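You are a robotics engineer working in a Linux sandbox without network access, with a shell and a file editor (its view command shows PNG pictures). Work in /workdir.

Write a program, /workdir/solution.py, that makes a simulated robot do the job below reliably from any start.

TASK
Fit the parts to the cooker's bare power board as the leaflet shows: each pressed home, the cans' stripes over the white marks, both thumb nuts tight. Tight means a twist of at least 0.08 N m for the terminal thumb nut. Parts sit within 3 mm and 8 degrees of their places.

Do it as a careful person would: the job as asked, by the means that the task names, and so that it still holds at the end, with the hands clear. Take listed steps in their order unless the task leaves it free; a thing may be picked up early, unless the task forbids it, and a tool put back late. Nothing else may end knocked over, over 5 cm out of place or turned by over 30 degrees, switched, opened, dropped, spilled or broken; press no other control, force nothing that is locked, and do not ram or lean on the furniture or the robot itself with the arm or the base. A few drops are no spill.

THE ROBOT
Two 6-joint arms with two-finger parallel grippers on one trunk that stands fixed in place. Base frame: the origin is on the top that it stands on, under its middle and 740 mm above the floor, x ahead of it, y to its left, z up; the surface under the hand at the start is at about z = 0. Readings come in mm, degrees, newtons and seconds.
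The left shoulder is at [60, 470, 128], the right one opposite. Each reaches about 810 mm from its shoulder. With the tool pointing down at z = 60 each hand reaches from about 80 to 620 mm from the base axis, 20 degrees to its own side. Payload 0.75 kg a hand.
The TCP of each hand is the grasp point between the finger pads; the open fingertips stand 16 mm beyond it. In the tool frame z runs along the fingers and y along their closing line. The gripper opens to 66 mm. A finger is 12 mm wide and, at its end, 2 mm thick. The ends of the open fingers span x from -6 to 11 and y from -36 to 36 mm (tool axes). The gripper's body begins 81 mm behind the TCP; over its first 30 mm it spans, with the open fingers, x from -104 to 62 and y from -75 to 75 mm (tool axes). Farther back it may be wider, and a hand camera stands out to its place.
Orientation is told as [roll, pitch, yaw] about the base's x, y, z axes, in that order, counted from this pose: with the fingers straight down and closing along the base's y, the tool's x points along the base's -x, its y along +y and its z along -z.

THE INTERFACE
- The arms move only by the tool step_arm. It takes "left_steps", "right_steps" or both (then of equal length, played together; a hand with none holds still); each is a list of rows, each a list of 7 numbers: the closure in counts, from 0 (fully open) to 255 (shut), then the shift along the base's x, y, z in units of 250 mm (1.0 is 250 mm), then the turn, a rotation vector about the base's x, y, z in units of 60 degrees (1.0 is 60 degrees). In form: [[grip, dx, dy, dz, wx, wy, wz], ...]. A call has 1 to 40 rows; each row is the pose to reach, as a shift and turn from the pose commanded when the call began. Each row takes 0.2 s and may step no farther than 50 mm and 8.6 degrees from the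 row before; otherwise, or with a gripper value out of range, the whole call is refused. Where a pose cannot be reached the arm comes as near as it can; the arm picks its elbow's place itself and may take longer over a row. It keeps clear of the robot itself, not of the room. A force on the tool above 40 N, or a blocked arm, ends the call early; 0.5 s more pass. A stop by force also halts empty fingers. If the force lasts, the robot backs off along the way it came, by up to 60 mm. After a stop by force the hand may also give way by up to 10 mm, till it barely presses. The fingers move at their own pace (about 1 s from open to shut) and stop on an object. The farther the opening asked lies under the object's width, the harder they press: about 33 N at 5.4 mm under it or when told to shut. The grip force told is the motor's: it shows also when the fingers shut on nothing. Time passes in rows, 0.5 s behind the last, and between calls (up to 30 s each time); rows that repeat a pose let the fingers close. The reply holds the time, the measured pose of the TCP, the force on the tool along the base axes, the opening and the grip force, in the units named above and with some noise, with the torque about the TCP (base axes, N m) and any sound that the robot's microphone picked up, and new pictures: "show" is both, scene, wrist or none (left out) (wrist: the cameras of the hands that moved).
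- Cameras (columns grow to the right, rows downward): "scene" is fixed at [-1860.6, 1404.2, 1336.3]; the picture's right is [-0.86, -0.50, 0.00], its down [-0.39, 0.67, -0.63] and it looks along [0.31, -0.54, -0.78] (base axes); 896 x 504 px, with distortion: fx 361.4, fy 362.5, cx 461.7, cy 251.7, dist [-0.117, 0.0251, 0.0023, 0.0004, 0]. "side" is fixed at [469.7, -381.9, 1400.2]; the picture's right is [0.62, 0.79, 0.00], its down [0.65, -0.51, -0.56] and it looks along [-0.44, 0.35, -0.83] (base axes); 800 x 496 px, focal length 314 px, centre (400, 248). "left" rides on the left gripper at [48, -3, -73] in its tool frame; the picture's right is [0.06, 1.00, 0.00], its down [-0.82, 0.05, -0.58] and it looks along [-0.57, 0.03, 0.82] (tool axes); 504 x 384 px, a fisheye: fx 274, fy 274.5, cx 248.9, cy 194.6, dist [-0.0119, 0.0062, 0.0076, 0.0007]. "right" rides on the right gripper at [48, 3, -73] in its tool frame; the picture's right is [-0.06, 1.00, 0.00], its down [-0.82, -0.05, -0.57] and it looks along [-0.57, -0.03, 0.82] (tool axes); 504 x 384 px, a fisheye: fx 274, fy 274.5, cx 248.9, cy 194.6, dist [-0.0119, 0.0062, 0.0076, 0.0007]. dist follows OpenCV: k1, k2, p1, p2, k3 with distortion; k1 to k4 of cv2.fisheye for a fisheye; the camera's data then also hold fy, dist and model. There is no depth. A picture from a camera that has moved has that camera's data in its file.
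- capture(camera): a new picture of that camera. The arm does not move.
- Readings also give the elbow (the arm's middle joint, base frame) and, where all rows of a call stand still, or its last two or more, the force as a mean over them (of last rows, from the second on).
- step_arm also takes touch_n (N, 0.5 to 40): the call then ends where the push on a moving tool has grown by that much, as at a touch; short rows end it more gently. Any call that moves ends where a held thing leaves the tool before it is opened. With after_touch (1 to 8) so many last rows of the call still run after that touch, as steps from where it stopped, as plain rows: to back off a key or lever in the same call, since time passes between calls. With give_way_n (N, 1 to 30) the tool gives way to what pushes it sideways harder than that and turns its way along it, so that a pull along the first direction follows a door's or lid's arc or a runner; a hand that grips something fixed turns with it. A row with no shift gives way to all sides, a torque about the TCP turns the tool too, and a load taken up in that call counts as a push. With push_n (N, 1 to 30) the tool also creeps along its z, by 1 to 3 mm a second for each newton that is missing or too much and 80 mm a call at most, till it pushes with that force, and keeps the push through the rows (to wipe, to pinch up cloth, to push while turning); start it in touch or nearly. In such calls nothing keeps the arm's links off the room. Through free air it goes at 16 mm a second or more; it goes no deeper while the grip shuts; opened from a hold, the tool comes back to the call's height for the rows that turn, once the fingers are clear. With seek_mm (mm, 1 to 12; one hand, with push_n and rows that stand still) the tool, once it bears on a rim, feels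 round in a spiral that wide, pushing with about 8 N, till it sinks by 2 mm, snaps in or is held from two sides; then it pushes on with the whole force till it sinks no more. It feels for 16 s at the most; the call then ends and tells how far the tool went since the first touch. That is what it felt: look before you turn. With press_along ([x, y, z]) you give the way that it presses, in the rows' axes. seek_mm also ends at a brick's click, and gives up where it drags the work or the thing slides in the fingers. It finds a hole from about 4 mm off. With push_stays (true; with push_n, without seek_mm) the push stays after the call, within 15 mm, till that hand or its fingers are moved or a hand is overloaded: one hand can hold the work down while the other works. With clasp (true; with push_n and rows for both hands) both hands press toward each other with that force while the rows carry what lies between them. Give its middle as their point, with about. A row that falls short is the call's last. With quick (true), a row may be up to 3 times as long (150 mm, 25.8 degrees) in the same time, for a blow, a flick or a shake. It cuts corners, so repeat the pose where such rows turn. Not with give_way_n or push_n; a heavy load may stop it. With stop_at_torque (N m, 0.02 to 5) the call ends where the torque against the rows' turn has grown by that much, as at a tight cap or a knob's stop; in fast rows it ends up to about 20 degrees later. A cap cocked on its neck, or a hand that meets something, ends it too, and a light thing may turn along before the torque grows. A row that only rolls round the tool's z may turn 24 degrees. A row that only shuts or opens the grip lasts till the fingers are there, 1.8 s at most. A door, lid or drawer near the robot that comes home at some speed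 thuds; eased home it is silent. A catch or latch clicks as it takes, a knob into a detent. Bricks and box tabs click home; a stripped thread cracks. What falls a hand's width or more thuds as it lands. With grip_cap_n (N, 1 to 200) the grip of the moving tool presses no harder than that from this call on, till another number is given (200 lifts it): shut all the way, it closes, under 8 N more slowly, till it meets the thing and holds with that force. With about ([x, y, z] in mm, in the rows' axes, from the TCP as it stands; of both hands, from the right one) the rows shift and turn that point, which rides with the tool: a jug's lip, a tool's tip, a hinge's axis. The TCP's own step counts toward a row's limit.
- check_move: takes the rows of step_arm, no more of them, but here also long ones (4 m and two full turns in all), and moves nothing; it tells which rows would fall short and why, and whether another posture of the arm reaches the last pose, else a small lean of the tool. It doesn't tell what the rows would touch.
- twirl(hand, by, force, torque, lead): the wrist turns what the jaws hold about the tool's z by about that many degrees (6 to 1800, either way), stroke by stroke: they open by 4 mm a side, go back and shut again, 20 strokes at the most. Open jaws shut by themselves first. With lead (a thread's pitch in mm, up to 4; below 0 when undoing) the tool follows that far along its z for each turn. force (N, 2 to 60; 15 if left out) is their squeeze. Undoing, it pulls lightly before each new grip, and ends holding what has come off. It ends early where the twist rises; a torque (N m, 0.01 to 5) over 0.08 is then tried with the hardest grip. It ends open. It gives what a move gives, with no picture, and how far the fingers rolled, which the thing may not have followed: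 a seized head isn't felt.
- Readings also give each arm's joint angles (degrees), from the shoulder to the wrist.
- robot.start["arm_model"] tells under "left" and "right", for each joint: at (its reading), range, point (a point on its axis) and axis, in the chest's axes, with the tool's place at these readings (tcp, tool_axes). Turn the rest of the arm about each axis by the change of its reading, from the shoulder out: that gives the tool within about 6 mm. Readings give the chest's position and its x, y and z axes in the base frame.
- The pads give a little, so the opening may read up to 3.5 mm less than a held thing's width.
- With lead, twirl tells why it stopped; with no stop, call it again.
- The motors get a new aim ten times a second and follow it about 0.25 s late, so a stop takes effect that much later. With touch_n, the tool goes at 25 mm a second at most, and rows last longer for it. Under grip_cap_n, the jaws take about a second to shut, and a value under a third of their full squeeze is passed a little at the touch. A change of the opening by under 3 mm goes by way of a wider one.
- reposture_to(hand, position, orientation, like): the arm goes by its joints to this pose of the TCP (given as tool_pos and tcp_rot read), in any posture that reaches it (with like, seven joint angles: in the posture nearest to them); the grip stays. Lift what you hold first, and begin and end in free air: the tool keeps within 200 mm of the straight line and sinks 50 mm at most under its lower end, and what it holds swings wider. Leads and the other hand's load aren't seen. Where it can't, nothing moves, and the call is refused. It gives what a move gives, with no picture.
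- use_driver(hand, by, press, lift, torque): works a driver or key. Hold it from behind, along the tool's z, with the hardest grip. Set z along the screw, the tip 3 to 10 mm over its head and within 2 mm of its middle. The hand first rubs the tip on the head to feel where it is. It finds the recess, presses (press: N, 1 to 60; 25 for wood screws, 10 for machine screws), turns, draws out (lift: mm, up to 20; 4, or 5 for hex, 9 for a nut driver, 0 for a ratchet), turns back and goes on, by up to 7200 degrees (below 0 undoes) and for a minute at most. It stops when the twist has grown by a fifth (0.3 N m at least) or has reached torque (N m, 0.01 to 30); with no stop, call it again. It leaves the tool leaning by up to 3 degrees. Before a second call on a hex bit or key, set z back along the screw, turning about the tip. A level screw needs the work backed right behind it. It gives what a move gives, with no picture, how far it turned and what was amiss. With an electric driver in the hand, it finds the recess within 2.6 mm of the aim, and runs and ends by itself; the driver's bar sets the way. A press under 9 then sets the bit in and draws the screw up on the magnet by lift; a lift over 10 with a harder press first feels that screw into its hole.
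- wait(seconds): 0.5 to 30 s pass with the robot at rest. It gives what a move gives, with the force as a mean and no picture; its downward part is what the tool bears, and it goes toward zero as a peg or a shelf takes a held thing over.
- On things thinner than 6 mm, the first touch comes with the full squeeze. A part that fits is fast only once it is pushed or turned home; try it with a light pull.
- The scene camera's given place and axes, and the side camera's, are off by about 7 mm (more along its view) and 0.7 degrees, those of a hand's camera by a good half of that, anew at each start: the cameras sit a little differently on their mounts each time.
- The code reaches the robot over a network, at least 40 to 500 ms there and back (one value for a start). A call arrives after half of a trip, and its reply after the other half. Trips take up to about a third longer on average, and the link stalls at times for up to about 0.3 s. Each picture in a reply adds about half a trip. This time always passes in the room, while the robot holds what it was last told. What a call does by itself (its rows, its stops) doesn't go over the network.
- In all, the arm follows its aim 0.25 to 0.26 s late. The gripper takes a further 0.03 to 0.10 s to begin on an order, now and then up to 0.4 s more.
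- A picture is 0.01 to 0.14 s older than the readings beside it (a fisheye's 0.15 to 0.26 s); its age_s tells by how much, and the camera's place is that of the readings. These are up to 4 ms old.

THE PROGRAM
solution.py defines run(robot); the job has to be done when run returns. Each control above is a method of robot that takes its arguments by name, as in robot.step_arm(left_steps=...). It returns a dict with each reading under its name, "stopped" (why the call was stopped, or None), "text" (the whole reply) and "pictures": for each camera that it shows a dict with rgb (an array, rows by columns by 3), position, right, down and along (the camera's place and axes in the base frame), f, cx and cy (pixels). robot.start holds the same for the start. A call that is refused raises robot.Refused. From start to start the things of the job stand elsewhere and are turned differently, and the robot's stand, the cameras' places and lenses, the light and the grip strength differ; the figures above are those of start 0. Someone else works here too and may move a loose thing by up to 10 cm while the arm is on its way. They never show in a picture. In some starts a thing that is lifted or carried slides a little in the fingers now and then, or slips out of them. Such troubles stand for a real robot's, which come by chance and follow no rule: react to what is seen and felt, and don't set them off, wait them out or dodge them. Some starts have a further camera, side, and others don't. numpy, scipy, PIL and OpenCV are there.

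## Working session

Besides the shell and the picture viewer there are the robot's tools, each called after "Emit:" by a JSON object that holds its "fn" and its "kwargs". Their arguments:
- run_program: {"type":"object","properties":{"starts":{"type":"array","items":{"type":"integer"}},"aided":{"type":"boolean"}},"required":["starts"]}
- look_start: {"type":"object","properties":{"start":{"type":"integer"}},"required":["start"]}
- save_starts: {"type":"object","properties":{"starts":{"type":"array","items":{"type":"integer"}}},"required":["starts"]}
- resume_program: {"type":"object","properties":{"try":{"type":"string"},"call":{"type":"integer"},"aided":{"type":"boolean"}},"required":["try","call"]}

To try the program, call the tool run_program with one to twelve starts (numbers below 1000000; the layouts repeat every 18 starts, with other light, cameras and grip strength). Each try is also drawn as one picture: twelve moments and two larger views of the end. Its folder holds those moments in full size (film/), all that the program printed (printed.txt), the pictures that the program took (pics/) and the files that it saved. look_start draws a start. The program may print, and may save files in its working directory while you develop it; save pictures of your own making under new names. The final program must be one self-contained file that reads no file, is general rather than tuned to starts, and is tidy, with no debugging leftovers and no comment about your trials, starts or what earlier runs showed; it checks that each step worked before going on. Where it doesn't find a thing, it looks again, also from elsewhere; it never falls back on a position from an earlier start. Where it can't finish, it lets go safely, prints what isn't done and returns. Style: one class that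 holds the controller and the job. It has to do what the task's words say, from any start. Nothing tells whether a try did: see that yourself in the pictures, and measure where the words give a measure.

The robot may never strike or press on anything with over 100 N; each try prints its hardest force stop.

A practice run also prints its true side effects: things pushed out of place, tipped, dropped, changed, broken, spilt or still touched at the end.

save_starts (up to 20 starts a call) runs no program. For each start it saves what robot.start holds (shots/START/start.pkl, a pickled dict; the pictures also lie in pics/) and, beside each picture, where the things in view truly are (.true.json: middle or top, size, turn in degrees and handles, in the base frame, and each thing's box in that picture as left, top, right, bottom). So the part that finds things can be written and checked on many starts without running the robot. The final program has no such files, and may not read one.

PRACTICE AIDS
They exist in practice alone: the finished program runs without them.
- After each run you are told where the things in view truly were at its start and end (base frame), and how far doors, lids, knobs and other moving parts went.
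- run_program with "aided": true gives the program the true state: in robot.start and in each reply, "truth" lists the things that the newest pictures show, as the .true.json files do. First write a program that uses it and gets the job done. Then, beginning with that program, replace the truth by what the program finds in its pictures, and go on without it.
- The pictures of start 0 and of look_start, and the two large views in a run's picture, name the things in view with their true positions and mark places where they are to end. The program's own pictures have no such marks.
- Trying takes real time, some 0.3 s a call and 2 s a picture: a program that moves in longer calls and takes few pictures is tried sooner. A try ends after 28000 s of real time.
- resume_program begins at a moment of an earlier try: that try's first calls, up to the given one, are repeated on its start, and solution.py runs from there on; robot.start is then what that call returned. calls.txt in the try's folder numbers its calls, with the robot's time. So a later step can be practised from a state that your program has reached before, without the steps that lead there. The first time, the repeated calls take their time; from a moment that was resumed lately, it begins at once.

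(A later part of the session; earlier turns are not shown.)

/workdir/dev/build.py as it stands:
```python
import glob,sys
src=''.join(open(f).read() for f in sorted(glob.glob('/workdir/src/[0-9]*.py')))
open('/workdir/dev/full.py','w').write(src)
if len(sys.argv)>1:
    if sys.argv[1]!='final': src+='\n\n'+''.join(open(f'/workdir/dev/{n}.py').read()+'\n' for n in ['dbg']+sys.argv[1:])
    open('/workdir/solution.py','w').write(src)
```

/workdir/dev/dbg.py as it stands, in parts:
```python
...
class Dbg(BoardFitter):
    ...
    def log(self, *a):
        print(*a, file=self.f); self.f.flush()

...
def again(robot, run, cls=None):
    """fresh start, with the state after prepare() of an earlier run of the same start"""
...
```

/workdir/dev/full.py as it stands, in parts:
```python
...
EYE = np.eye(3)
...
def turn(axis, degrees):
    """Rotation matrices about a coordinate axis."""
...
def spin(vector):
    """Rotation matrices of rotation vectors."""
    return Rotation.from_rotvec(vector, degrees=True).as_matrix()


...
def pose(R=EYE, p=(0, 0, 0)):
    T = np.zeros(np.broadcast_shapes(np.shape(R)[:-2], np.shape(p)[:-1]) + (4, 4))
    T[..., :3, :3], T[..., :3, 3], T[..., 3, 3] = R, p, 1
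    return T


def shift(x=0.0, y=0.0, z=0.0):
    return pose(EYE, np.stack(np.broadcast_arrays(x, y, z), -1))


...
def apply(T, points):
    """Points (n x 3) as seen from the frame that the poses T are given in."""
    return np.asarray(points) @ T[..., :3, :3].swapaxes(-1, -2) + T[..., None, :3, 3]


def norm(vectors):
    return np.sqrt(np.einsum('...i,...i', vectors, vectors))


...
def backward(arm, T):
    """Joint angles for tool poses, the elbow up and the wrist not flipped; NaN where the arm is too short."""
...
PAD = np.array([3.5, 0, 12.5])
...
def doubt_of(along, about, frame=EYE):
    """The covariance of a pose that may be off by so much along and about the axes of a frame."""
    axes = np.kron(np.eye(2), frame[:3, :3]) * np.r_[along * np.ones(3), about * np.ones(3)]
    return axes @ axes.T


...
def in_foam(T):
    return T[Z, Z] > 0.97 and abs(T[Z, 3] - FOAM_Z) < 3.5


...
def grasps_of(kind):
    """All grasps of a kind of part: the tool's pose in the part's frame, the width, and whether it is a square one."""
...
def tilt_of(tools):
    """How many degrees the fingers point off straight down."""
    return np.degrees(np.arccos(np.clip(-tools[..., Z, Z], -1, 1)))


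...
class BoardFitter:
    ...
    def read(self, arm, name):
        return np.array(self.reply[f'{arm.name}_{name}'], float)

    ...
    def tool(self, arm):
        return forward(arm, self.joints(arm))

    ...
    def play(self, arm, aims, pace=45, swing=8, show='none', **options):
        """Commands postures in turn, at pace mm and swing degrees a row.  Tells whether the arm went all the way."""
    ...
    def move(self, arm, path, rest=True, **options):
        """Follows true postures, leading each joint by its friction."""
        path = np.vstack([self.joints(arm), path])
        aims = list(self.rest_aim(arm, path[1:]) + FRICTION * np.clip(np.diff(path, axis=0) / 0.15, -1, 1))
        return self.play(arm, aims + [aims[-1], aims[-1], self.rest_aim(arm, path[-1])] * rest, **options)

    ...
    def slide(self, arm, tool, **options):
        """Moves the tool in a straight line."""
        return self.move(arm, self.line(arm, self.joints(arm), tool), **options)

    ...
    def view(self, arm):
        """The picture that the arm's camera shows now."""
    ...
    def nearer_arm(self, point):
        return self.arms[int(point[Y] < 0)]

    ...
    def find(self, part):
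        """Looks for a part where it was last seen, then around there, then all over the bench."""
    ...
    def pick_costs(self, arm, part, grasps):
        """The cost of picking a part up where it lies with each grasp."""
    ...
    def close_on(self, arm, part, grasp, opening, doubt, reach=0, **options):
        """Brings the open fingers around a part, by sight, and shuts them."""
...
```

Emit:
{"fn": "run_program", "kwargs": {"starts": [46,62,65], "aided": true}}

```text
start 46: the program crashed; ended at 34 s after 22 calls; force stops 0; side effects: pb sink is still touched; picture: runs/021_start46/film.png
truly, at the start (base frame, mm): power transistor middle [178.0, -250.0, 29.0], turned -90.0 degrees; bridge rectifier middle [288.0, -190.0, 29.0], turned -90.0 degrees; finned heat sink middle [381.0, 189.0, 30.0], turned -20.0 degrees; black box capacitor middle [366.0, -327.0, 13.0], turned 1.0 degrees; blue box capacitor middle [295.0, 298.0, 11.0], turned -180.0 degrees; ring choke middle [131.0, -285.0, 19.0], turned -171.0 degrees; yellow box capacitor middle [219.0, -311.0, 19.0], turned -85.0 degrees; disc varistor middle [233.0, 225.0, 27.0], turned -90.0 degrees; brown can capacitor middle [265.0, -362.0, 8.0], turned -100.0 degrees; small transformer middle [412.0, 43.0, 12.0], turned -162.0 degrees; blue can capacitor middle [439.0, -85.0, 6.0], turned -38.0 degrees; spring clip middle [144.0, -35.0, 26.0], turned -90.0 degrees; spring clip middle [144.0, -85.0, 26.0], turned -90.0 degrees; terminal thumb nut middle [226.0, 190.0, 27.0], turned 41.0 degrees; terminal thumb nut middle [228.0, -272.0, 27.0], turned 162.0 degrees; ceramic fuse middle [143.0, 35.0, 25.0], turned -90.0 degrees
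truly, at the end (base frame, mm): power transistor middle [178.0, -250.0, 29.0], turned -90.0 degrees; bridge rectifier middle [288.0, -190.0, 29.0], turned -90.0 degrees; finned heat sink middle [384.0, 204.0, 31.0], turned 10.0 degrees; black box capacitor middle [366.0, -327.0, 13.0], turned 0.0 degrees; blue box capacitor middle [295.0, 299.0, 11.0], turned -180.0 degrees; ring choke middle [132.0, -285.0, 19.0], turned -171.0 degrees; yellow box capacitor middle [219.0, -311.0, 19.0], turned -85.0 degrees; disc varistor middle [232.0, 225.0, 27.0], turned -90.0 degrees; brown can capacitor middle [265.0, -362.0, 8.0], turned -100.0 degrees; small transformer middle [412.0, 43.0, 12.0], turned -162.0 degrees; blue can capacitor middle [439.0, -85.0, 6.0], turned -38.0 degrees; terminal thumb nut middle [229.0, -272.0, 27.0], turned 162.0 degrees; circuit board holder middle [263.0, -15.0, 38.0], turned -90.0 degrees; circuit job board middle [258.0, -15.0, 16.0], turned -90.0 degrees; power board leaflet middle [571.0, 7.0, 133.0], turned -90.0 degrees
Traceback (most recent call last):
  File "solution.py", line 2203, in run
    F.move(arm, [q], rest=False, pace=6, swing=3, show='wrist'); rep(a)
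    ~~~~~~^^^^^^^^^^^^^^^^^^^^^^^^^^^^^^^^^^^^^^^^^^^^^^^^^^^^^
  File "solution.py", line 1178, in move
    return self.play(arm, aims + [aims[-1], aims[-1], self.rest_aim(arm, path[-1])] * rest, **options)
           ~~~~~~~~~^^^^^^^^^^^^^^^^^^^^^^^^^^^^^^^^^^^^^^^^^^^^^^^^^^^^^^^^^^^^^^^^^^^^^^^^^^^^^^^^^^
  File "solution.py", line 1160, in play
    self.relax(each)
    ~~~~~~~~~~^^^^^^
  File "solution.py", line 1168, in relax
    self.check_hold(arm)
    ~~~~~~~~~~~~~~~^^^^^
  File "solution.py", line 1693, in check_hold
    raise RuntimeError(f'the {part.kind.name} left the fingers')
RuntimeError: the heat sink left the fingers

start 62: the program crashed; ended at 35 s after 22 calls; force stops 0; side effects: none; picture: runs/021_start62/film.png
truly, at the start (base frame, mm): power transistor middle [178.0, -200.0, 29.0], turned -90.0 degrees; bridge rectifier middle [288.0, -140.0, 29.0], turned -90.0 degrees; finned heat sink middle [121.0, 222.0, 21.0], turned 88.0 degrees; black box capacitor middle [427.0, 100.0, 17.0], turned -99.0 degrees; blue box capacitor middle [326.0, 324.0, 19.0], turned -169.0 degrees; yellow box capacitor middle [427.0, -175.0, 7.0], turned -80.0 degrees; disc varistor middle [233.0, 275.0, 27.0], turned -90.0 degrees; brown can capacitor middle [412.0, -6.0, 8.0], turned -144.0 degrees; small transformer middle [206.0, 375.0, 12.0], turned -59.0 degrees; blue can capacitor middle [183.0, 238.0, 28.0], turned -60.0 degrees; round buzzer middle [419.0, -105.0, 7.0], turned -175.0 degrees; spring clip middle [144.0, 15.0, 26.0], turned -90.0 degrees; spring clip middle [144.0, -35.0, 26.0], turned -90.0 degrees; terminal thumb nut middle [367.0, 219.0, 27.0], turned 180.0 degrees; terminal thumb nut middle [217.0, -223.0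, 27.0], turned 159.0 degrees; ceramic fuse middle [143.0, 85.0, 25.0], turned -90.0 degrees
truly, at the end (base frame, mm): bridge rectifier middle [288.0, -140.0, 29.0], turned -90.0 degrees; finned heat sink middle [121.0, 222.0, 21.0], turned 87.0 degrees; black box capacitor middle [427.0, 100.0, 17.0], turned -99.0 degrees; blue box capacitor middle [326.0, 324.0, 19.0], turned -169.0 degrees; yellow box capacitor middle [427.0, -175.0, 7.0], turned -80.0 degrees; disc varistor middle [233.0, 275.0, 27.0], turned -90.0 degrees; brown can capacitor middle [412.0, -6.0, 8.0], turned -144.0 degrees; small transformer middle [206.0, 375.0, 12.0], turned -59.0 degrees; blue can capacitor middle [183.0, 236.0, 28.0], turned -58.0 degrees; round buzzer middle [419.0, -105.0, 7.0], turned -175.0 degrees; terminal thumb nut middle [217.0, -223.0, 27.0], turned 159.0 degrees; circuit board holder middle [263.0, 35.0, 38.0], turned -90.0 degrees; circuit job board middle [258.0, 35.0, 16.0], turned -90.0 degrees; power board leaflet middle [545.0, -1.0, 133.0], turned -89.0 degrees
Traceback (most recent call last):
  File "solution.py", line 2203, in run
    F.move(arm, [q], rest=False, pace=6, swing=3, show='wrist'); rep(a)
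    ~~~~~~^^^^^^^^^^^^^^^^^^^^^^^^^^^^^^^^^^^^^^^^^^^^^^^^^^^^^
  File "solution.py", line 1178, in move
    return self.play(arm, aims + [aims[-1], aims[-1], self.rest_aim(arm, path[-1])] * rest, **options)
           ~~~~~~~~~^^^^^^^^^^^^^^^^^^^^^^^^^^^^^^^^^^^^^^^^^^^^^^^^^^^^^^^^^^^^^^^^^^^^^^^^^^^^^^^^^^
  File "solution.py", line 1160, in play
    self.relax(each)
    ~~~~~~~~~~^^^^^^
  File "solution.py", line 1168, in relax
    self.check_hold(arm)
    ~~~~~~~~~~~~~~~^^^^^
  File "solution.py", line 1693, in check_hold
    raise RuntimeError(f'the {part.kind.name} left the fingers')
RuntimeError: the blue can left the fingers

start 65: the program ran to its end; ended at 58 s after 32 calls; force stops 0; side effects: pb can is still touched; picture: runs/021_start65/film.png
truly, at the start (base frame, mm): power transistor middle [178.0, -250.0, 29.0], turned -90.0 degrees; bridge rectifier middle [288.0, -190.0, 29.0], turned -90.0 degrees; finned heat sink middle [408.0, 215.0, 22.0], turned -162.0 degrees; black box capacitor middle [444.0, 23.0, 9.0], turned 63.0 degrees; blue box capacitor middle [157.0, 323.0, 7.0], turned 11.0 degrees; ring choke middle [389.0, -64.0, 19.0], turned -39.0 degrees; yellow box capacitor middle [377.0, -307.0, 19.0], turned -160.0 degrees; disc varistor middle [233.0, 225.0, 27.0], turned -90.0 degrees; small transformer middle [289.0, 296.0, 12.0], turned 11.0 degrees; blue can capacitor middle [211.0, 322.0, 6.0], turned -99.0 degrees; blue can capacitor middle [232.0, -282.0, 28.0], turned 100.0 degrees; spring clip middle [144.0, -35.0, 26.0], turned -90.0 degrees; spring clip middle [144.0, -85.0, 26.0], turned -90.0 degrees; terminal thumb nut middle [213.0, 165.0, 27.0], turned -180.0 degrees; terminal thumb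 nut middle [308.0, -252.0, 27.0], turned 134.0 degrees; ceramic fuse middle [143.0, 35.0, 25.0], turned -90.0 degrees
truly, at the end (base frame, mm): power transistor middle [172.0, -249.0, 29.0], turned -91.0 degrees; bridge rectifier middle [283.0, -191.0, 29.0], turned -91.0 degrees; finned heat sink middle [408.0, 214.0, 22.0], turned -161.0 degrees; black box capacitor middle [444.0, 23.0, 9.0], turned 63.0 degrees; blue box capacitor middle [157.0, 323.0, 7.0], turned 11.0 degrees; ring choke middle [385.0, -66.0, 19.0], turned -40.0 degrees; yellow box capacitor middle [370.0, -309.0, 19.0], turned -161.0 degrees; disc varistor middle [232.0, 225.0, 27.0], turned -91.0 degrees; brown can capacitor middle [50.0, -184.0, 8.0], turned 135.0 degrees; small transformer middle [289.0, 296.0, 12.0], turned 11.0 degrees; blue can capacitor middle [211.0, 322.0, 6.0], turned -99.0 degrees; blue can capacitor middle [236.0, -277.0, 59.0], turned 98.0 degrees; spring clip middle [140.0, -34.0, 26.0], turned -91.0 degrees; spring clip middle [140.0, -84.0, 26.0], turned -91.0 degrees; terminal thumb nut middle [211.0, 165.0, 27.0], turned 180.0 degrees; terminal thumb nut middle [302.0, -253.0, 27.0], turned 133.0 degrees
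```

```bash
cd /workdir; for s in 46 62 65; do grep -hE '^(X|side|grasp)' runs/021_start$s/log.txt | sed -E 's/\.0([], ])/\1/g'; done
```

```text
grasp [-5.5  0.  12. ] 0 30.0
side [-0. -1.  0.] [ True  True  True  True  True  True  True  True  True  True] [ 11.   10.7  10.4  10.    9.5   9.    8.4   7.7  -1.  -13.3]
X 0 hand tilt 2 F [ 3.9 -1.8 -9.2] 29.2 [381, 189, 30] 1 -20 []
X 6 hand tilt 7 F [-9.1 14.  -5.5] 30 [380, 189, 30] 3 -20 []
X 12 hand tilt 13 F [-9.3 13.3 -5.1] 31.3 [380, 189, 30] 3 -20 [[258, -15, 16]]
X 18 hand tilt 20 F [-9. 16. -4.] 31.9 [380, 188, 30] 4 -20 [[258, -15, 16]]
X 24 hand tilt 26 F [-8.6 16.4 -1.7] 32.1 [380, 188, 30] 4 -20 [[258, -15, 16]]
grasp [ 0.  0. 10.] 0 12.5
side [ 1.  0. -0.] [ True  True  True  True  True  True  True  True  True  True] [  8.4   8.5   8.3   7.9   7.6   7.1   6.6   2.5  -4.6 -16.7]
X 0 hand tilt 1 F [ -2.7  -0.8 -10.8] 11.8 [183, 238, 28] 0 -59 [[258, 35, 16]]
X 6 hand tilt 5 F [-8.4 10.6  3. ] 11.8 [183, 238, 28] 1 -59 [[258, 35, 16]]
X 12 hand tilt 11 F [-9.4  9.5 -2.5] 12.3 [183, 237, 28] 5 -59 [[258, 35, 16]]
X 18 hand tilt 17 F [-9.2  9.1  0.7] 12.5 [183, 236, 28] 10 -58 [[258, 35, 16]]
X 24 hand tilt 23 F [-10.8   8.5   2.4] 12.6 [183, 235, 29] 13 -58 [[258, 35, 16]]
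X 30 hand tilt 29 F [-8.7  8.8  8.4] 12.6 [183, 235, 29] 15 -58 [[258, 35, 16]]
X 36 hand tilt 34 F [-9.2  8.8 11.1] 12.5 [183, 234, 29] 16 -58 [[258, 35, 16]]
grasp [ 0.  0. 10.] 0 12.5
side [-0.5  0.9 -0. ] [ True  True  True  True  True  True  True False False False] [  8.4   8.4   8.2   8.    7.7   7.4   4.1 -11.  -21.2 -35.5]
X 0 hand tilt 1 F [  1.    3.3 -20.4] 11.2 [232, -282, 28] 0 100 []
X 6 hand tilt 5 F [ 13.2  13.4 -11.2] 11.2 [231, -283, 28] 4 101 []
X 12 hand tilt 11 F [ 14.6  11.8 -10. ] 11.5 [231, -284, 28] 10 103 []
X 18 hand tilt 17 F [16.6 12.7 -9.7] 11.5 [230, -285, 27] 16 108 []
X 24 hand tilt 22 F [ 16.3  12.9 -12.2] 11.9 [229, -286, 27] 22 113 []
X 30 hand tilt 29 F [12.4  6.8 -5.1] 11.9 [229, -288, 27] 29 120 []
X 36 hand tilt 34 F [14.7  5.  -5.6] 11.9 [227, -289, 27] 35 129 []
X pull hand tilt 34 F [ 13.4   2.5 -15.6] 11.2 [225, -290, 27] 38 132 []
X back hand tilt 2 F [-2.3 -9.9 12.7] 11.2 [231, -286, 31] 30 118 []
side [ 0.5 -0.9  0. ] [ True  True  True  True  True  True  True  True  True  True] [ 8.4  8.2  8.   7.7  7.3  6.8  6.3  5.8  5.2 -0.3]
X 0 hand tilt 2 F [ -6.3 -17.3  16.5] 10.8 [231, -286, 31] 31 117 []
X 6 hand tilt 7 F [ -8.1 -16.    8.8] 10.8 [232, -286, 31] 31 114 []
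X 12 hand tilt 13 F [ -7.5 -13.4   3.7] 10.8 [233, -285, 31] 33 111 []
X 18 hand tilt 19 F [ -7.4 -12.9  -0.7] 10.8 [234, -284, 31] 36 108 []
X 24 hand tilt 25 F [ -6.7 -12.9  -3. ] 10.8 [235, -283, 31] 38 106 []
X 30 hand tilt 30 F [-7.4 -9.2 -0.1] 10.8 [234, -279, 33] 42 103 []
X 36 hand tilt 36 F [-8.3 -6.4  0.7] 10.8 [234, -277, 33] 47 101 []
X 42 hand tilt 42 F [-8.3 -7.8  0.4] 10.8 [235, -277, 34] 51 100 []
X 48 hand tilt 48 F [-8.6 -8.5  0.8] 10.8 [235, -276, 33] 55 99 []
X 54 hand tilt 54 F [-8.5 -8.3  1.3] 10.8 [236, -276, 34] 60 98 []
X pull hand tilt 55 F [-0.4 -0.3 -6.8] 10.8 [236, -276, 43] 61 98 []
X up hand tilt 55 F [ 0.4 -1.1 -1.9] 10.8 [236, -277, 59] 60 98 []
```

```bash
cd /workdir/dev; cat > e8.py <<'E'
def run(robot):
    try: run2(robot)
    except RuntimeError as e: print(e)
def run2(robot):
    F = again(robot, 20); part = F.parts[2] if F.number == 46 else [p for p in F.parts[11:13] if in_foam(p.pose)][0]; kind = part.kind
    F.find(part); arm = F.nearer_arm(part.pose[:3, 3]); g = grasps_of(kind); pads = apply(g.pose, [PAD])[:, 0]
    grasp = g[(F.pick_costs(arm, part, g) + norm(pads - ((24, 0, 5) if F.number == 46 else (0, 0, 3.5))) * 2).argmin()]
    F.log('grasp', apply(grasp.pose, [PAD])[0], tilt_of(grasp.pose), grasp.width)
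    F.close_on(arm, part, grasp, grasp.width + 12, doubt_of(1.5, 1)); tool = part.pose @ grasp.pose
    def rep(s):
        v = F.view(arm); t = min((t for t in v.truth if kind.name[:8] in t['name']), key=lambda t: norm(t['centre'] - tool[:3, 3]))
        F.log('X', s, 'rise %.1f' % apply(F.tool(arm) - tool, [PAD])[0, Z], 'F', F.read(arm, 'wrist_force').round(), F.read(arm, 'opening'), t['centre'], t['tilt'], t['yaw'], [t['centre'] for t in v.truth if 'job' in t['name']])
    if F.number == 46:
        pivot = apply(part.pose, [(-38, 0, 0)])[0]; axis = -part.pose[:3, Y]; a = 0
        for k in range(22):
            rise = apply(F.tool(arm) - tool, [PAD])[0, Z]; a = np.degrees(np.arcsin(rise / 62))
            if a > 50: break
            T = pose(spin(axis * a), pivot) @ shift(*-pivot) @ tool; up = spin(axis * a)[:, Z]
            F.slide(arm, shift(*up * min(6 + k, 11)) @ T, pace=5, rest=False); F.play(arm, [arm.aim] * 10, show='wrist'); rep(k)
    else:
        foot = part.pose[:3, 3]
        for k in range(10):
            rise = apply(F.tool(arm) - tool, [PAD])[0, Z]
            if rise > 14: break
            h = turn(Z, np.arange(9) * 45); leans = h @ turn(X, 12) @ h.swapaxes(1, 2)
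            tools = pose(np.vstack([leans, [EYE] * 3]), foot + (0, 0, rise + 6)) @ shift(*-foot) @ tool
            F.move(arm, backward(arm, tools), rest=False, pace=6, swing=5, show='wrist'); rep(k)
    F.slide(arm, shift(z=12) @ F.tool(arm), pace=5, show='wrist'); rep('up')
E
python3 build.py e8
```

```text
(no output)
```

Emit:
{"fn": "run_program", "kwargs": {"starts": [46,62,65], "aided": true}}

```text
start 46: the program ran to its end; ended at 108 s after 61 calls; force stops 0; side effects: pb sink is still touched; picture: runs/022_start46/film.png
truly, at the start (base frame, mm): power transistor middle [178.0, -250.0, 29.0], turned -90.0 degrees; bridge rectifier middle [288.0, -190.0, 29.0], turned -90.0 degrees; finned heat sink middle [381.0, 189.0, 30.0], turned -20.0 degrees; black box capacitor middle [366.0, -327.0, 13.0], turned 1.0 degrees; blue box capacitor middle [295.0, 298.0, 11.0], turned -180.0 degrees; ring choke middle [131.0, -285.0, 19.0], turned -171.0 degrees; yellow box capacitor middle [219.0, -311.0, 19.0], turned -85.0 degrees; disc varistor middle [233.0, 225.0, 27.0], turned -90.0 degrees; brown can capacitor middle [265.0, -362.0, 8.0], turned -100.0 degrees; small transformer middle [412.0, 43.0, 12.0], turned -162.0 degrees; blue can capacitor middle [439.0, -85.0, 6.0], turned -38.0 degrees; spring clip middle [144.0, -35.0, 26.0], turned -90.0 degrees; spring clip middle [144.0, -85.0, 26.0], turned -90.0 degrees; terminal thumb nut middle [226.0, 190.0, 27.0], turned 41.0 degrees; terminal thumb nut middle [228.0, -272.0, 27.0], turned 162.0 degrees; ceramic fuse middle [143.0, 35.0, 25.0], turned -90.0 degrees
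truly, at the end (base frame, mm): power transistor middle [178.0, -250.0, 29.0], turned -90.0 degrees; bridge rectifier middle [288.0, -189.0, 29.0], turned -90.0 degrees; finned heat sink middle [363.0, 195.0, 70.0], turned -22.0 degrees; black box capacitor middle [366.0, -327.0, 13.0], turned 1.0 degrees; blue box capacitor middle [295.0, 299.0, 11.0], turned -180.0 degrees; ring choke middle [131.0, -285.0, 19.0], turned -170.0 degrees; yellow box capacitor middle [219.0, -311.0, 19.0], turned -85.0 degrees; disc varistor middle [232.0, 225.0, 27.0], turned -90.0 degrees; brown can capacitor middle [265.0, -362.0, 8.0], turned -100.0 degrees; small transformer middle [412.0, 43.0, 12.0], turned -162.0 degrees; blue can capacitor middle [439.0, -85.0, 6.0], turned -38.0 degrees; spring clip middle [143.0, -35.0, 26.0], turned -90.0 degrees; spring clip middle [143.0, -85.0, 26.0], turned -90.0 degrees; terminal thumb nut middle [225.0, 190.0, 27.0], turned 41.0 degrees; terminal thumb nut middle [228.0, -272.0, 27.0], turned 162.0 degrees; circuit board holder middle [262.0, -14.0, 38.0], turned -90.0 degrees

start 62: the program ran to its end; ended at 54 s after 26 calls; force stops 0; side effects: none; picture: runs/022_start62/film.png
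truly, at the start (base frame, mm): power transistor middle [178.0, -200.0, 29.0], turned -90.0 degrees; bridge rectifier middle [288.0, -140.0, 29.0], turned -90.0 degrees; finned heat sink middle [121.0, 222.0, 21.0], turned 88.0 degrees; black box capacitor middle [427.0, 100.0, 17.0], turned -99.0 degrees; blue box capacitor middle [326.0, 324.0, 19.0], turned -169.0 degrees; yellow box capacitor middle [427.0, -175.0, 7.0], turned -80.0 degrees; disc varistor middle [233.0, 275.0, 27.0], turned -90.0 degrees; brown can capacitor middle [412.0, -6.0, 8.0], turned -144.0 degrees; small transformer middle [206.0, 375.0, 12.0], turned -59.0 degrees; blue can capacitor middle [183.0, 238.0, 28.0], turned -60.0 degrees; round buzzer middle [419.0, -105.0, 7.0], turned -175.0 degrees; spring clip middle [144.0, 15.0, 26.0], turned -90.0 degrees; spring clip middle [144.0, -35.0, 26.0], turned -90.0 degrees; terminal thumb nut middle [367.0, 219.0, 27.0], turned 180.0 degrees; terminal thumb nut middle [217.0, -223.0, 27.0], turned 159.0 degrees; ceramic fuse middle [143.0, 85.0, 25.0], turned -90.0 degrees
truly, at the end (base frame, mm): bridge rectifier middle [288.0, -140.0, 29.0], turned -90.0 degrees; finned heat sink middle [120.0, 222.0, 21.0], turned 88.0 degrees; black box capacitor middle [427.0, 100.0, 17.0], turned -99.0 degrees; blue box capacitor middle [325.0, 324.0, 19.0], turned -169.0 degrees; yellow box capacitor middle [427.0, -175.0, 7.0], turned -80.0 degrees; disc varistor middle [232.0, 275.0, 27.0], turned -90.0 degrees; brown can capacitor middle [412.0, -6.0, 8.0], turned -144.0 degrees; blue can capacitor middle [182.0, 238.0, 28.0], turned -60.0 degrees; round buzzer middle [419.0, -105.0, 7.0], turned -175.0 degrees; terminal thumb nut middle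 [366.0, 219.0, 27.0], turned 180.0 degrees; terminal thumb nut middle [217.0, -223.0, 27.0], turned 159.0 degrees; circuit board holder middle [263.0, 35.0, 38.0], turned -90.0 degrees; circuit job board middle [258.0, 35.0, 16.0], turned -90.0 degrees; power board leaflet middle [545.0, -1.0, 133.0], turned -89.0 degrees
the blue can left the fingers

start 65: the program ran to its end; ended at 46 s after 17 calls; force stops 0; side effects: none; picture: runs/022_start65/film.png
truly, at the start (base frame, mm): power transistor middle [178.0, -250.0, 29.0], turned -90.0 degrees; bridge rectifier middle [288.0, -190.0, 29.0], turned -90.0 degrees; finned heat sink middle [408.0, 215.0, 22.0], turned -162.0 degrees; black box capacitor middle [444.0, 23.0, 9.0], turned 63.0 degrees; blue box capacitor middle [157.0, 323.0, 7.0], turned 11.0 degrees; ring choke middle [389.0, -64.0, 19.0], turned -39.0 degrees; yellow box capacitor middle [377.0, -307.0, 19.0], turned -160.0 degrees; disc varistor middle [233.0, 225.0, 27.0], turned -90.0 degrees; small transformer middle [289.0, 296.0, 12.0], turned 11.0 degrees; blue can capacitor middle [211.0, 322.0, 6.0], turned -99.0 degrees; blue can capacitor middle [232.0, -282.0, 28.0], turned 100.0 degrees; spring clip middle [144.0, -35.0, 26.0], turned -90.0 degrees; spring clip middle [144.0, -85.0, 26.0], turned -90.0 degrees; terminal thumb nut middle [213.0, 165.0, 27.0], turned -180.0 degrees; terminal thumb nut middle [308.0, -252.0, 27.0], turned 134.0 degrees; ceramic fuse middle [143.0, 35.0, 25.0], turned -90.0 degrees
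truly, at the end (base frame, mm): power transistor middle [176.0, -250.0, 29.0], turned -90.0 degrees; bridge rectifier middle [286.0, -191.0, 29.0], turned -90.0 degrees; finned heat sink middle [408.0, 214.0, 22.0], turned -161.0 degrees; black box capacitor middle [444.0, 23.0, 9.0], turned 63.0 degrees; blue box capacitor middle [157.0, 323.0, 7.0], turned 11.0 degrees; ring choke middle [387.0, -65.0, 19.0], turned -39.0 degrees; yellow box capacitor middle [374.0, -308.0, 19.0], turned -160.0 degrees; disc varistor middle [233.0, 225.0, 27.0], turned -90.0 degrees; small transformer middle [289.0, 296.0, 12.0], turned 11.0 degrees; blue can capacitor middle [211.0, 322.0, 6.0], turned -99.0 degrees; blue can capacitor middle [229.0, -282.0, 30.0], turned 79.0 degrees; spring clip middle [142.0, -35.0, 26.0], turned -90.0 degrees; spring clip middle [142.0, -85.0, 26.0], turned -90.0 degrees; terminal thumb nut middle [212.0, 165.0, 27.0], turned -180.0 degrees; terminal thumb nut middle [306.0, -253.0, 27.0], turned 134.0 degrees; ceramic fuse middle [142.0, 35.0, 25.0], turned -90.0 degrees
the blue can left the fingers
```

```bash
cd /workdir; for s in 46 62 65; do grep -hE '^(X|side|grasp)' runs/022_start$s/log.txt | sed -E 's/\.0?([], ])/\1/g; s/  */ /g'; done
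```

```text
grasp [24 0 5] 0 30.0
X 0 rise 2.4 F [ 2 -3 -12] 29.4 [380, 189, 31] 1 -20 []
X 1 rise 3.6 F [ 17 -13 -12] 29.4 [380, 189, 32] 2 -20 []
X 2 rise 4.3 F [ 14 -12 -13] 29.4 [380, 190, 32] 2 -20 []
X 3 rise 4.6 F [ 16 -13 -12] 29.4 [380, 190, 32] 2 -20 []
X 4 rise 6 F [ 17 -15 -14] 29.4 [379, 190, 33] 2 -20 [[257, -15, 16]]
X 5 rise 8.8 F [ 16 -14 -12] 29.4 [379, 189, 35] 4 -20 [[257, -14, 16]]
X 6 rise 15.3 F [ 11 -11 -8] 29.4 [377, 188, 40] 9 -20 [[257, -14, 16]]
X 7 rise 25.4 F [10 -9 -3] 29.4 [375, 191, 47] 16 -21 [[257, -14, 16]]
X 8 rise 35.3 F [ 7 -7 -4] 29.4 [370, 192, 53] 26 -21 []
X 9 rise 44.6 F [ 6 -8 -3] 29.4 [364, 194, 58] 36 -22 [[257, -14, 16]]
X 10 rise 44.8 F [ 2 -1 -3] 29.4 [364, 194, 58] 36 -22 [[257, -14, 16]]
X 11 rise 45 F [ 2 -2 -2] 29.4 [364, 194, 58] 36 -22 [[257, -14, 16]]
X 12 rise 45.4 F [ 1 -1 -1] 29.4 [364, 194, 59] 36 -22 [[257, -14, 16]]
X 13 rise 45.6 F [ 1 -1 -1] 29.4 [364, 194, 59] 36 -22 [[257, -14, 16]]
X 14 rise 45.7 F [ 1 -1 -1] 29.4 [364, 194, 59] 36 -22 [[257, -14, 16]]
X 15 rise 46 F [ 1 -1 -1] 29.4 [364, 194, 59] 36 -22 []
X 16 rise 45.9 F [ 2 -4 -2] 29.4 [364, 194, 59] 36 -22 []
X 17 rise 45.9 F [ 2 -3 -2] 29.4 [364, 194, 59] 36 -22 []
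X 18 rise 45.9 F [ 1 -2 -2] 29.4 [364, 194, 59] 36 -22 []
X 19 rise 46 F [ 2 -2 -2] 29.4 [364, 194, 59] 36 -22 []
X 20 rise 46.1 F [ 1 -1 -1] 29.4 [364, 194, 59] 36 -22 []
X 21 rise 46.2 F [ 1 -2 -2] 29.4 [364, 194, 59] 36 -22 []
X up rise 57.2 F [-1 0 -2] 29.4 [363, 195, 70] 36 -22 []
grasp [0 0 3.5] 0 12.5
X 0 rise 6.6 F [ 4 -12 -4] 11.4 [183, 237, 28] 5 -58 [[258, 35, 16]]
X 1 rise 11 F [ 4 -13 -4] 11.4 [183, 238, 29] 3 -58 [[258, 35, 16]]
grasp [0 0 3.5] 0 12.5
X 0 rise 6.6 F [-2 -2 -5] 11.2 [230, -283, 29] 0 86 []
X 1 rise 12.6 F [-9 -8 0] 11.2 [229, -282, 29] 3 85 []
X 2 rise 18.2 F [-5 -4 -3] 11.2 [229, -281, 30] 7 85 []
```

```bash
cd /workdir; wc -l src/*; cat src/60_handling.py
```

```text
    16 src/00_head.py
   177 src/10_geometry.py
   162 src/20_kit.py
   109 src/25_hand.py
   146 src/30_board.py
   305 src/35_parts.py
   122 src/40_grasps.py
   403 src/50_control.py
   139 src/55_search.py
    88 src/58_plan.py
   269 src/60_handling.py
   128 src/70_job.py
  2064 total
    # ---- holding parts

    def take(self, arm, part, grasp):
        """Closes the fingers on a part that lies between them."""
        off = inverse(part.pose @ grasp.pose) @ self.tool(arm)
        opening = self.set_opening(arm, 0)
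        self.note('take', part, off=off[:3, 3], opening=opening, width=grasp.width)
        if not max(grasp.width - 4, 1.5) < opening < grasp.width + 1:
            return False
        if part.holder:
            part.holder.held = None
        arm.held, part.holder, part.width, part.faintest = part, arm, grasp.width, STILL_THERE
        part.in_hand = inverse(grasp.pose @ shift(off[X, 3], 0, off[Z, 3]))
        return True

    def let_go(self, arm):
        """Notes that the arm's part is now on its own."""
        part = arm.held
        arm.held, part.holder, part.pose = None, None, self.tool(arm) @ part.in_hand
        return part

    def check_hold(self, arm):
        if arm.held and self.read(arm, 'opening') < 1.5:
            part = self.let_go(arm)
            part.pose[Z, 3] = self.ground(part.pose[None, :3, 3])[0, Z]
            raise RuntimeError(f'the {part.kind.name} left the fingers')

    def hold_of(self, part):
        """The grasp in which a part is held now, as a set of one."""
        return np.rec.fromrecords([(inverse(part.in_hand), part.width, False, 0)], GRASP)

    def feel(self, part, view, twist=0):
        """Corrects how a part lies in the fingers from their own camera, and notes whether it seems to have slid."""
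        kind, tool = part.kind, view.pose @ inverse(view.mount)
        T = tool @ part.in_hand
        patches = [patch_of(view, middle_of(kind, T), kind.radius + 20, self.obstacles(view.arm))]
        doubt = (doubt_of((1.2, 1.5, 0.05), 0, patches[0].axes) + doubt_of(0, (0.5, 1, 1) if kind.faint else (1, 3, 2), tool)
                 + doubt_of(0, (0, 0, twist), T))
        fits = [refine(patches, kind, tool @ slip @ part.in_hand, doubt) for slip in SLIPS]
        scores, shares = np.array([likeness(patches, kind, fit) for fit in fits]).T
        best = np.argmax(np.where((scores > scores[0] + 5 + 0.1 * abs(scores[0])) & (shares > shares[0] + 0.05), scores, -np.inf))
        moved, turned = gap(kind, fits[best], T)
        self.note('feel', part, fits[best], [view], T, best=best, score=scores[best], share=shares[best])
        part.slid = moved > 2.2 or turned > 6 + twist or shares[best] < part.faintest
        part.in_hand, part.faintest = inverse(tool) @ fits[best], min(0.6 * shares[best], STILL_THERE)

    def close_on(self, arm, part, grasp, opening, doubt, reach=0, **options):
        """Brings the open fingers around a part, by sight, and shuts them."""
        kind, depth = part.kind, depth_of(part.kind, grasp)
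        self.set_opening(arm, opening)
        self.go(arm, part.pose @ grasp.pose @ shift(z=-max(32, depth + 12)), show='wrist')
        view = self.view(arm)
        patches = [patch_of(view, middle_of(kind, part.pose), kind.radius + 15, self.obstacles(arm, part))]
        T = shifted_pose(patches, kind, part.pose, grid((reach, reach), 3) @ patches[0].axes.T, doubt)
        share = likeness(patches, kind, T)[1]
        self.note('pregrasp', part, T, [view], part.pose, share=share, opening=opening)
        if share > STILL_THERE:
            part.pose = T
        elif not part.holder:
            raise RuntimeError(f'the {kind.name} is no longer where it was')
        part.share, tool = None, part.pose @ grasp.pose
        self.creep(arm, tool @ shift(z=-3 - depth), 0.9)
        if self.creep(arm, tool, **options) > 4 or not self.take(arm, part, grasp):
            self.withdraw(arm, opening)
            raise RuntimeError(f'the {arm.name} hand missed the {kind.name}')

    def pick(self, arm, part, grasp):
        slack = np.array([2.5, 4, 5.5, 7])
        room = self.room_to_pick(part, np.array([part.pose @ grasp.pose] * len(slack)), grasp.width + 2 * slack)
        opening = grasp.width + 2 * slack[np.argmax(np.minimum(room, slack) - 4 / slack)]
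        self.park(self.other(arm))
        part.failures.append(grasp.pose)
        self.close_on(arm, part, grasp, opening, doubt_of((1.5, 1.5, 0.6), (0.5, 0.5, 2)), touch_n=25)
        tool = part.pose @ grasp.pose
        if part.stuck and in_foam(part.pose):
            self.rock_loose(arm, part, tool)
        part.stuck = True
        self.slide(arm, shift(z=16) @ tool, pace=5, rest=False)
        self.slide(arm, shift(z=45) @ tool, pace=15, show='wrist')
        self.feel(part, self.view(arm), 8 * part.kind.round)
        part.stuck = part.pressed = False
        part.failures.pop()

    def rock_loose(self, arm, part, tool):
        """Rolls a part whose pins stick in the foam around on the edge of its foot, ever wider, pulling lightly."""
        angles, headings = np.r_[np.linspace(4, 20, 24), [20] * 8], turn(Z, np.arange(32) * 45)
        leans, foot = pose(headings @ turn(X, angles) @ headings.swapaxes(1, 2)), part.pose[:3, 3]
        body = apply(part.pose, part.kind.skins[1].points) - foot
        lifts = np.minimum(-apply(leans, body)[..., Z].min(1), PIN) + 5
        tools = pose(leans[:, :3, :3], foot + lifts[:, None] * EYE[Z]) @ shift(*-foot) @ tool
        path = backward(arm, tools)
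        path = path[within_limits(path) & (clearance(tools, hand_shape(part.width), self.obstacles(arm)) > 2)]
        for i, q in enumerate(path):
            self.move(arm, [q], rest=False, pace=6, swing=5, show='wrist' if i % 4 == 3 else 'none')
            self.note('rock', part, self.whereabouts(part), [self.view(arm)] if i % 4 == 3 else [], F=self.read(arm, 'wrist_force'), op=self.read(arm, 'opening'))

    def withdraw(self, arm, opening):
        """Opens the fingers and draws them back."""
        self.set_opening(arm, opening)
        self.slide(arm, self.tool(arm) @ shift(z=-38), pace=8)

    def set_down(self, arm):
        """Lays the arm's part on a free spot of the mat."""
        part, blocks = arm.held, self.scenery()
        spots = grid((150, 380), 15, 29).reshape(-1, 3) + (300, 0, 0)
        spots = spots[abs(norm(spots - arm.shoulder) - 380) < 120]
        room = distances(spots[:, None] + grid((45, 45), 15).reshape(-1, 3), blocks).mean(1)
        spot = spots[np.argmax(room - norm(spots - self.board[:3, 3]) / 300)]
        tool = pose(turn(Z, bearing(spot - arm.shoulder)) @ DOWN, spot * (1, 1, 0))
        tool[Z, 3] = max(apply(part.in_hand, part.kind.points)[:, Z].max(), 17)
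        self.park(self.other(arm))
        self.go(arm, shift(z=35) @ tool)
        self.slide(arm, tool, pace=6)
        self.withdraw(arm, self.let_go(arm).width + 10)

    # ---- from hand to hand

    def examine(self, part, between):
        """Holds a part up to the other hand, which looks at it from around the given pose and learns how it is held."""
        kind, giver, taker = part.kind, part.holder, self.other(part.holder)
        self.park(taker)
        if not any(self.travel(giver, backward(giver, tool)) for tool in self.meetings(giver, between)[:3]):
            raise RuntimeError('the hands found no place to meet')
        self.set_opening(taker, 60)
        T, views = self.tool(giver) @ part.in_hand, []
        pivot = self.tool(giver) @ between @ shift(*PAD)
        for swing in ((28, 0, 0), (-28, 0, 0), (0, 25, 0)):
            turns = pose(spin(np.outer((1, 0.7, 0.4, 0), swing)))
            tools = np.vstack([pivot @ turns @ shift(z=-back) for back in (55, 75, 100)])
            views.append(self.look_from(taker, tools, 8))
        views = [view for view in views if view]
        if not views:
            raise RuntimeError(f'the {taker.name} hand found no view of the {kind.name}')
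        patches = [patch_of(view, middle_of(kind, T), kind.radius + 20, self.obstacles(taker, part)) for view in views]
        part.pose = held_pose(patches, part, self.tool(giver))
        self.note('examine', part, part.pose, views, T, sure=part.sure, slid=part.slid, sc=np.array(likeness(patches, kind, part.pose)) * (1, 100))
        part.in_hand = between_pads(kind, inverse(self.tool(giver)) @ part.pose, part.in_hand)
        part.sure, part.slid = True, False
        return gap(kind, part.pose, T)

    def show(self, part):
        """Lets the other camera find out how a part lies in the fingers."""
        for swing, roll in product((-110, 110, -135, 135), (90, -90, 0, 180)):
            between = shift(*PAD) @ pose(turn(Y, swing) @ turn(Z, roll)) @ shift(*-PAD)
            if len(self.meetings(part.holder, between)) > 3:
                self.examine(part, between)
                break

    def hand_over(self, part, grasp):
        """Passes a part to the other hand, unless it turns out to lie otherwise than was thought."""
        giver, taker, width = part.holder, self.other(part.holder), part.width
        moved, turned = self.examine(part, part.in_hand @ grasp.pose)
        if moved < 7 and turned < 12:
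            self.close_on(taker, part, grasp, grasp.width + 6, doubt_of(1.2, 0.7), 3)
            self.withdraw(giver, width + 6)
            self.feel(part, self.view(taker))

    # ---- fitting

    def push(self, arm, q, force, moving=True):
        """Aims at a posture so that, once there, the fingers still press down with a force.  Tells how high they stay."""
        J = jacobian(arm, q, apply(forward(arm, q), [PAD])[0])
        aim = self.rest_aim(arm, q) + FRICTION * SHOULDER * moving - COMPLIANCE * np.degrees(J[Z]) * force / 1000
        self.play(arm, [aim] * 3, pace=5)
        return apply(self.tool(arm) - forward(arm, q), [PAD])[0, Z]

    def press(self, part, arm, q, blocked=np.inf):
        """Presses a part down ever harder until it snaps in, unless it is blocked so high.  Tells how high it stays."""
        before = len(self.sounds)
        for force in (1, 8, 13, 17, 21, 25):
            height, sounds = self.push(arm, q, force), self.sounds[before:]
            self.note('push', force=force, off=apply(self.tool(arm) - forward(arm, q), [PAD])[0], sounds=sounds, F=self.read(arm, 'wrist_force'))
            if self.stopped or sounds.rfind('snap') > sounds.rfind('pop') or height < -4 or force > 10 and height > blocked:
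                break
        self.push(arm, self.joints(arm), 4, moving=False)
        part.fast |= 'snap' in self.sounds[before:]
        return height

    def hover(self, part, way, trial):
        """Holds a part just over its place, by sight, unless it has slid.  Gives the posture in which it is seated."""
        kind, arm = part.kind, part.holder
        level = 2 if kind.faint else kind.entry - 1.5
        for look in range(4):
            view, place = self.view(arm), self.places(part)[way]
            place = self.anchor(view, place[:3, 3]) @ place @ trial
            self.feel(part, view)
            entering = self.line(arm, self.joints(arm), shift(z=level) @ place @ inverse(part.in_hand))[-1]
            above = forward(arm, raised(arm, entering, kind.entry + 2.5 - level))
            miss = ((self.tool(arm) - above) @ part.in_hand)[:3, 3]
            self.note('hover', miss=miss)
            if part.slid or norm(miss * (1, 1, 0.3)) < 0.5 + 0.2 * look:
                break
            self.creep(arm, above, 0.4)
        return raised(arm, entering, -level)

    def insert(self, part):
        """Tries once to put a part into its place.  Tells whether it went in; if not, it is still in the fingers."""
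        kind, arm = part.kind, part.holder
        way = self.fitting_costs(arm, part, self.hold_of(part)).argmin()
        trials = [trial for trial in TRIALS if kind.round and kind.pins or not trial[2]]
        x, y, yaw = trials[part.misses % len(trials)]
        # The heat sink comes down a little way off the parts that it is to stand against.
        lee = EYE[Y] * (kind.name == 'heat sink')
        aside = turn(Z, bearing(part.in_hand[Y]) - 90) @ (x, y, 0) + 0.6 * lee
        self.park(self.other(arm))
        self.go(arm, self.places(part)[way] @ pose(turn(Z, yaw), 3 * lee + (0, 0, 36)) @ inverse(part.in_hand), show='wrist')
        seated = self.hover(part, way, pose(turn(Z, yaw), aside))
        if not part.slid:
            if kind.name == 'nut':
                short = kind.entry - 3 - self.push(arm, raised(arm, seated, 3), 3)
                self.note('nut', short=short, off=apply(self.tool(arm) - forward(arm, seated), [PAD])[0])
                self.relax(arm)
            else:
                short = kind.entry - self.press(part, arm, seated, kind.entry - 2.3)
            if part.fast or short > (0.7 if kind.name == 'nut' else 3.8):
                self.withdraw(arm, self.let_go(arm).width + 3)
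                return True
            if kind.pins and not any((x, y, yaw)):
                # The height at which the pins met the board tells how far along the line of sight the part is held.
                sight = part.in_hand[:3, 3] - arm.mount[:3, 3]
                part.in_hand = shift(*sight * np.clip(short, -3, 1) / min(self.tool(arm)[Z, :3] @ sight, -40)) @ part.in_hand
            part.misses += 1
            part.sure = part.misses < 2 or any(trials[part.misses % len(trials)])
        self.slide(arm, shift(z=25) @ self.tool(arm), pace=8)
        return False

    def press_home(self, part):
        """Presses with the shut fingertips on top of a part that stands in its place."""
        top = self.board @ part.place @ shift(*np.mean(part.kind.pins or [(0, 0)], 0), part.kind.high[Z])
        tools = top @ pose(turn(Z, np.array([60, 90, 120, 240, 270, 300])) @ DOWN) @ shift(-PAD[X], 0, -FINGER[0, 0])
        room = room_to_grip(tools, np.zeros(len(tools)), self.scenery(part))
        costs = np.array([posture_costs(arm, tools, 30) + np.minimum(tightness(room, -9, 3), 9) for arm in self.arms])
        side, best = np.unravel_index(costs.argmin(), costs.shape)
        arm, tool = self.arms[side], tools[best]
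        self.park(self.other(arm))
        self.set_opening(arm, 0)
        self.go(arm, shift(z=30) @ tool)
        self.creep(arm, forward(arm, raised(arm, backward(arm, tool), 11)))
        height = self.press(part, arm, backward(arm, tool))
        self.slide(arm, shift(z=35) @ tool, pace=10)
        self.note('pressed home', part, name=part.kind.name, height=height, sounds=self.sounds)
        part.pressed = True

    def tighten(self, part):
        """Screws down a nut that sits on its stud, stroke by stroke, until two strokes in a row meet the twist asked for."""
        arm, stops = self.nearer_arm(part.pose[:3, 3]), 0
        start, stroke = np.outer((-100, 195), ROLL * arm.sense)

        def over_stud(moved=np.eye(4)):
            spot = apply(moved @ self.board @ part.place, [(0, 0, FINGER[0, 0] + 1)])[0]
            return np.r_[backward(arm, pose(DOWN, spot))[:5], 0] + start
        self.park(self.other(arm))
        self.set_opening(arm, 28)
        self.go(arm, shift(z=24) @ forward(arm, over_stud()))
        q = over_stud(self.anchor(self.view(arm), part.pose[:3, 3]))
        self.creep(arm, forward(arm, q), 0.4)
        for _ in range(16):
            gripped = self.set_opening(arm, 0, grip_cap_n=20) > 12
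            self.play(arm, [arm.aim + stroke], swing=5 if stops else 8, stop_at_torque=TWIST)
            stopped = str(self.stopped)
            self.note('stroke', q5=self.joints(arm)[5], off=(self.tool(arm) - forward(arm, q))[:3, 3], op=self.read(arm, 'opening'), stopped=stopped[:70])
            stops = stops + 1 if 'torque' in stopped else 0
            self.set_opening(arm, 28, grip_cap_n=200)
            if stops == 2 or not gripped:
                break
            self.move(arm, [q], swing=20, quick=True)
            self.settle(arm, q, 0.5)
        self.withdraw(arm, 28)
        part.fast = stops == 2
```

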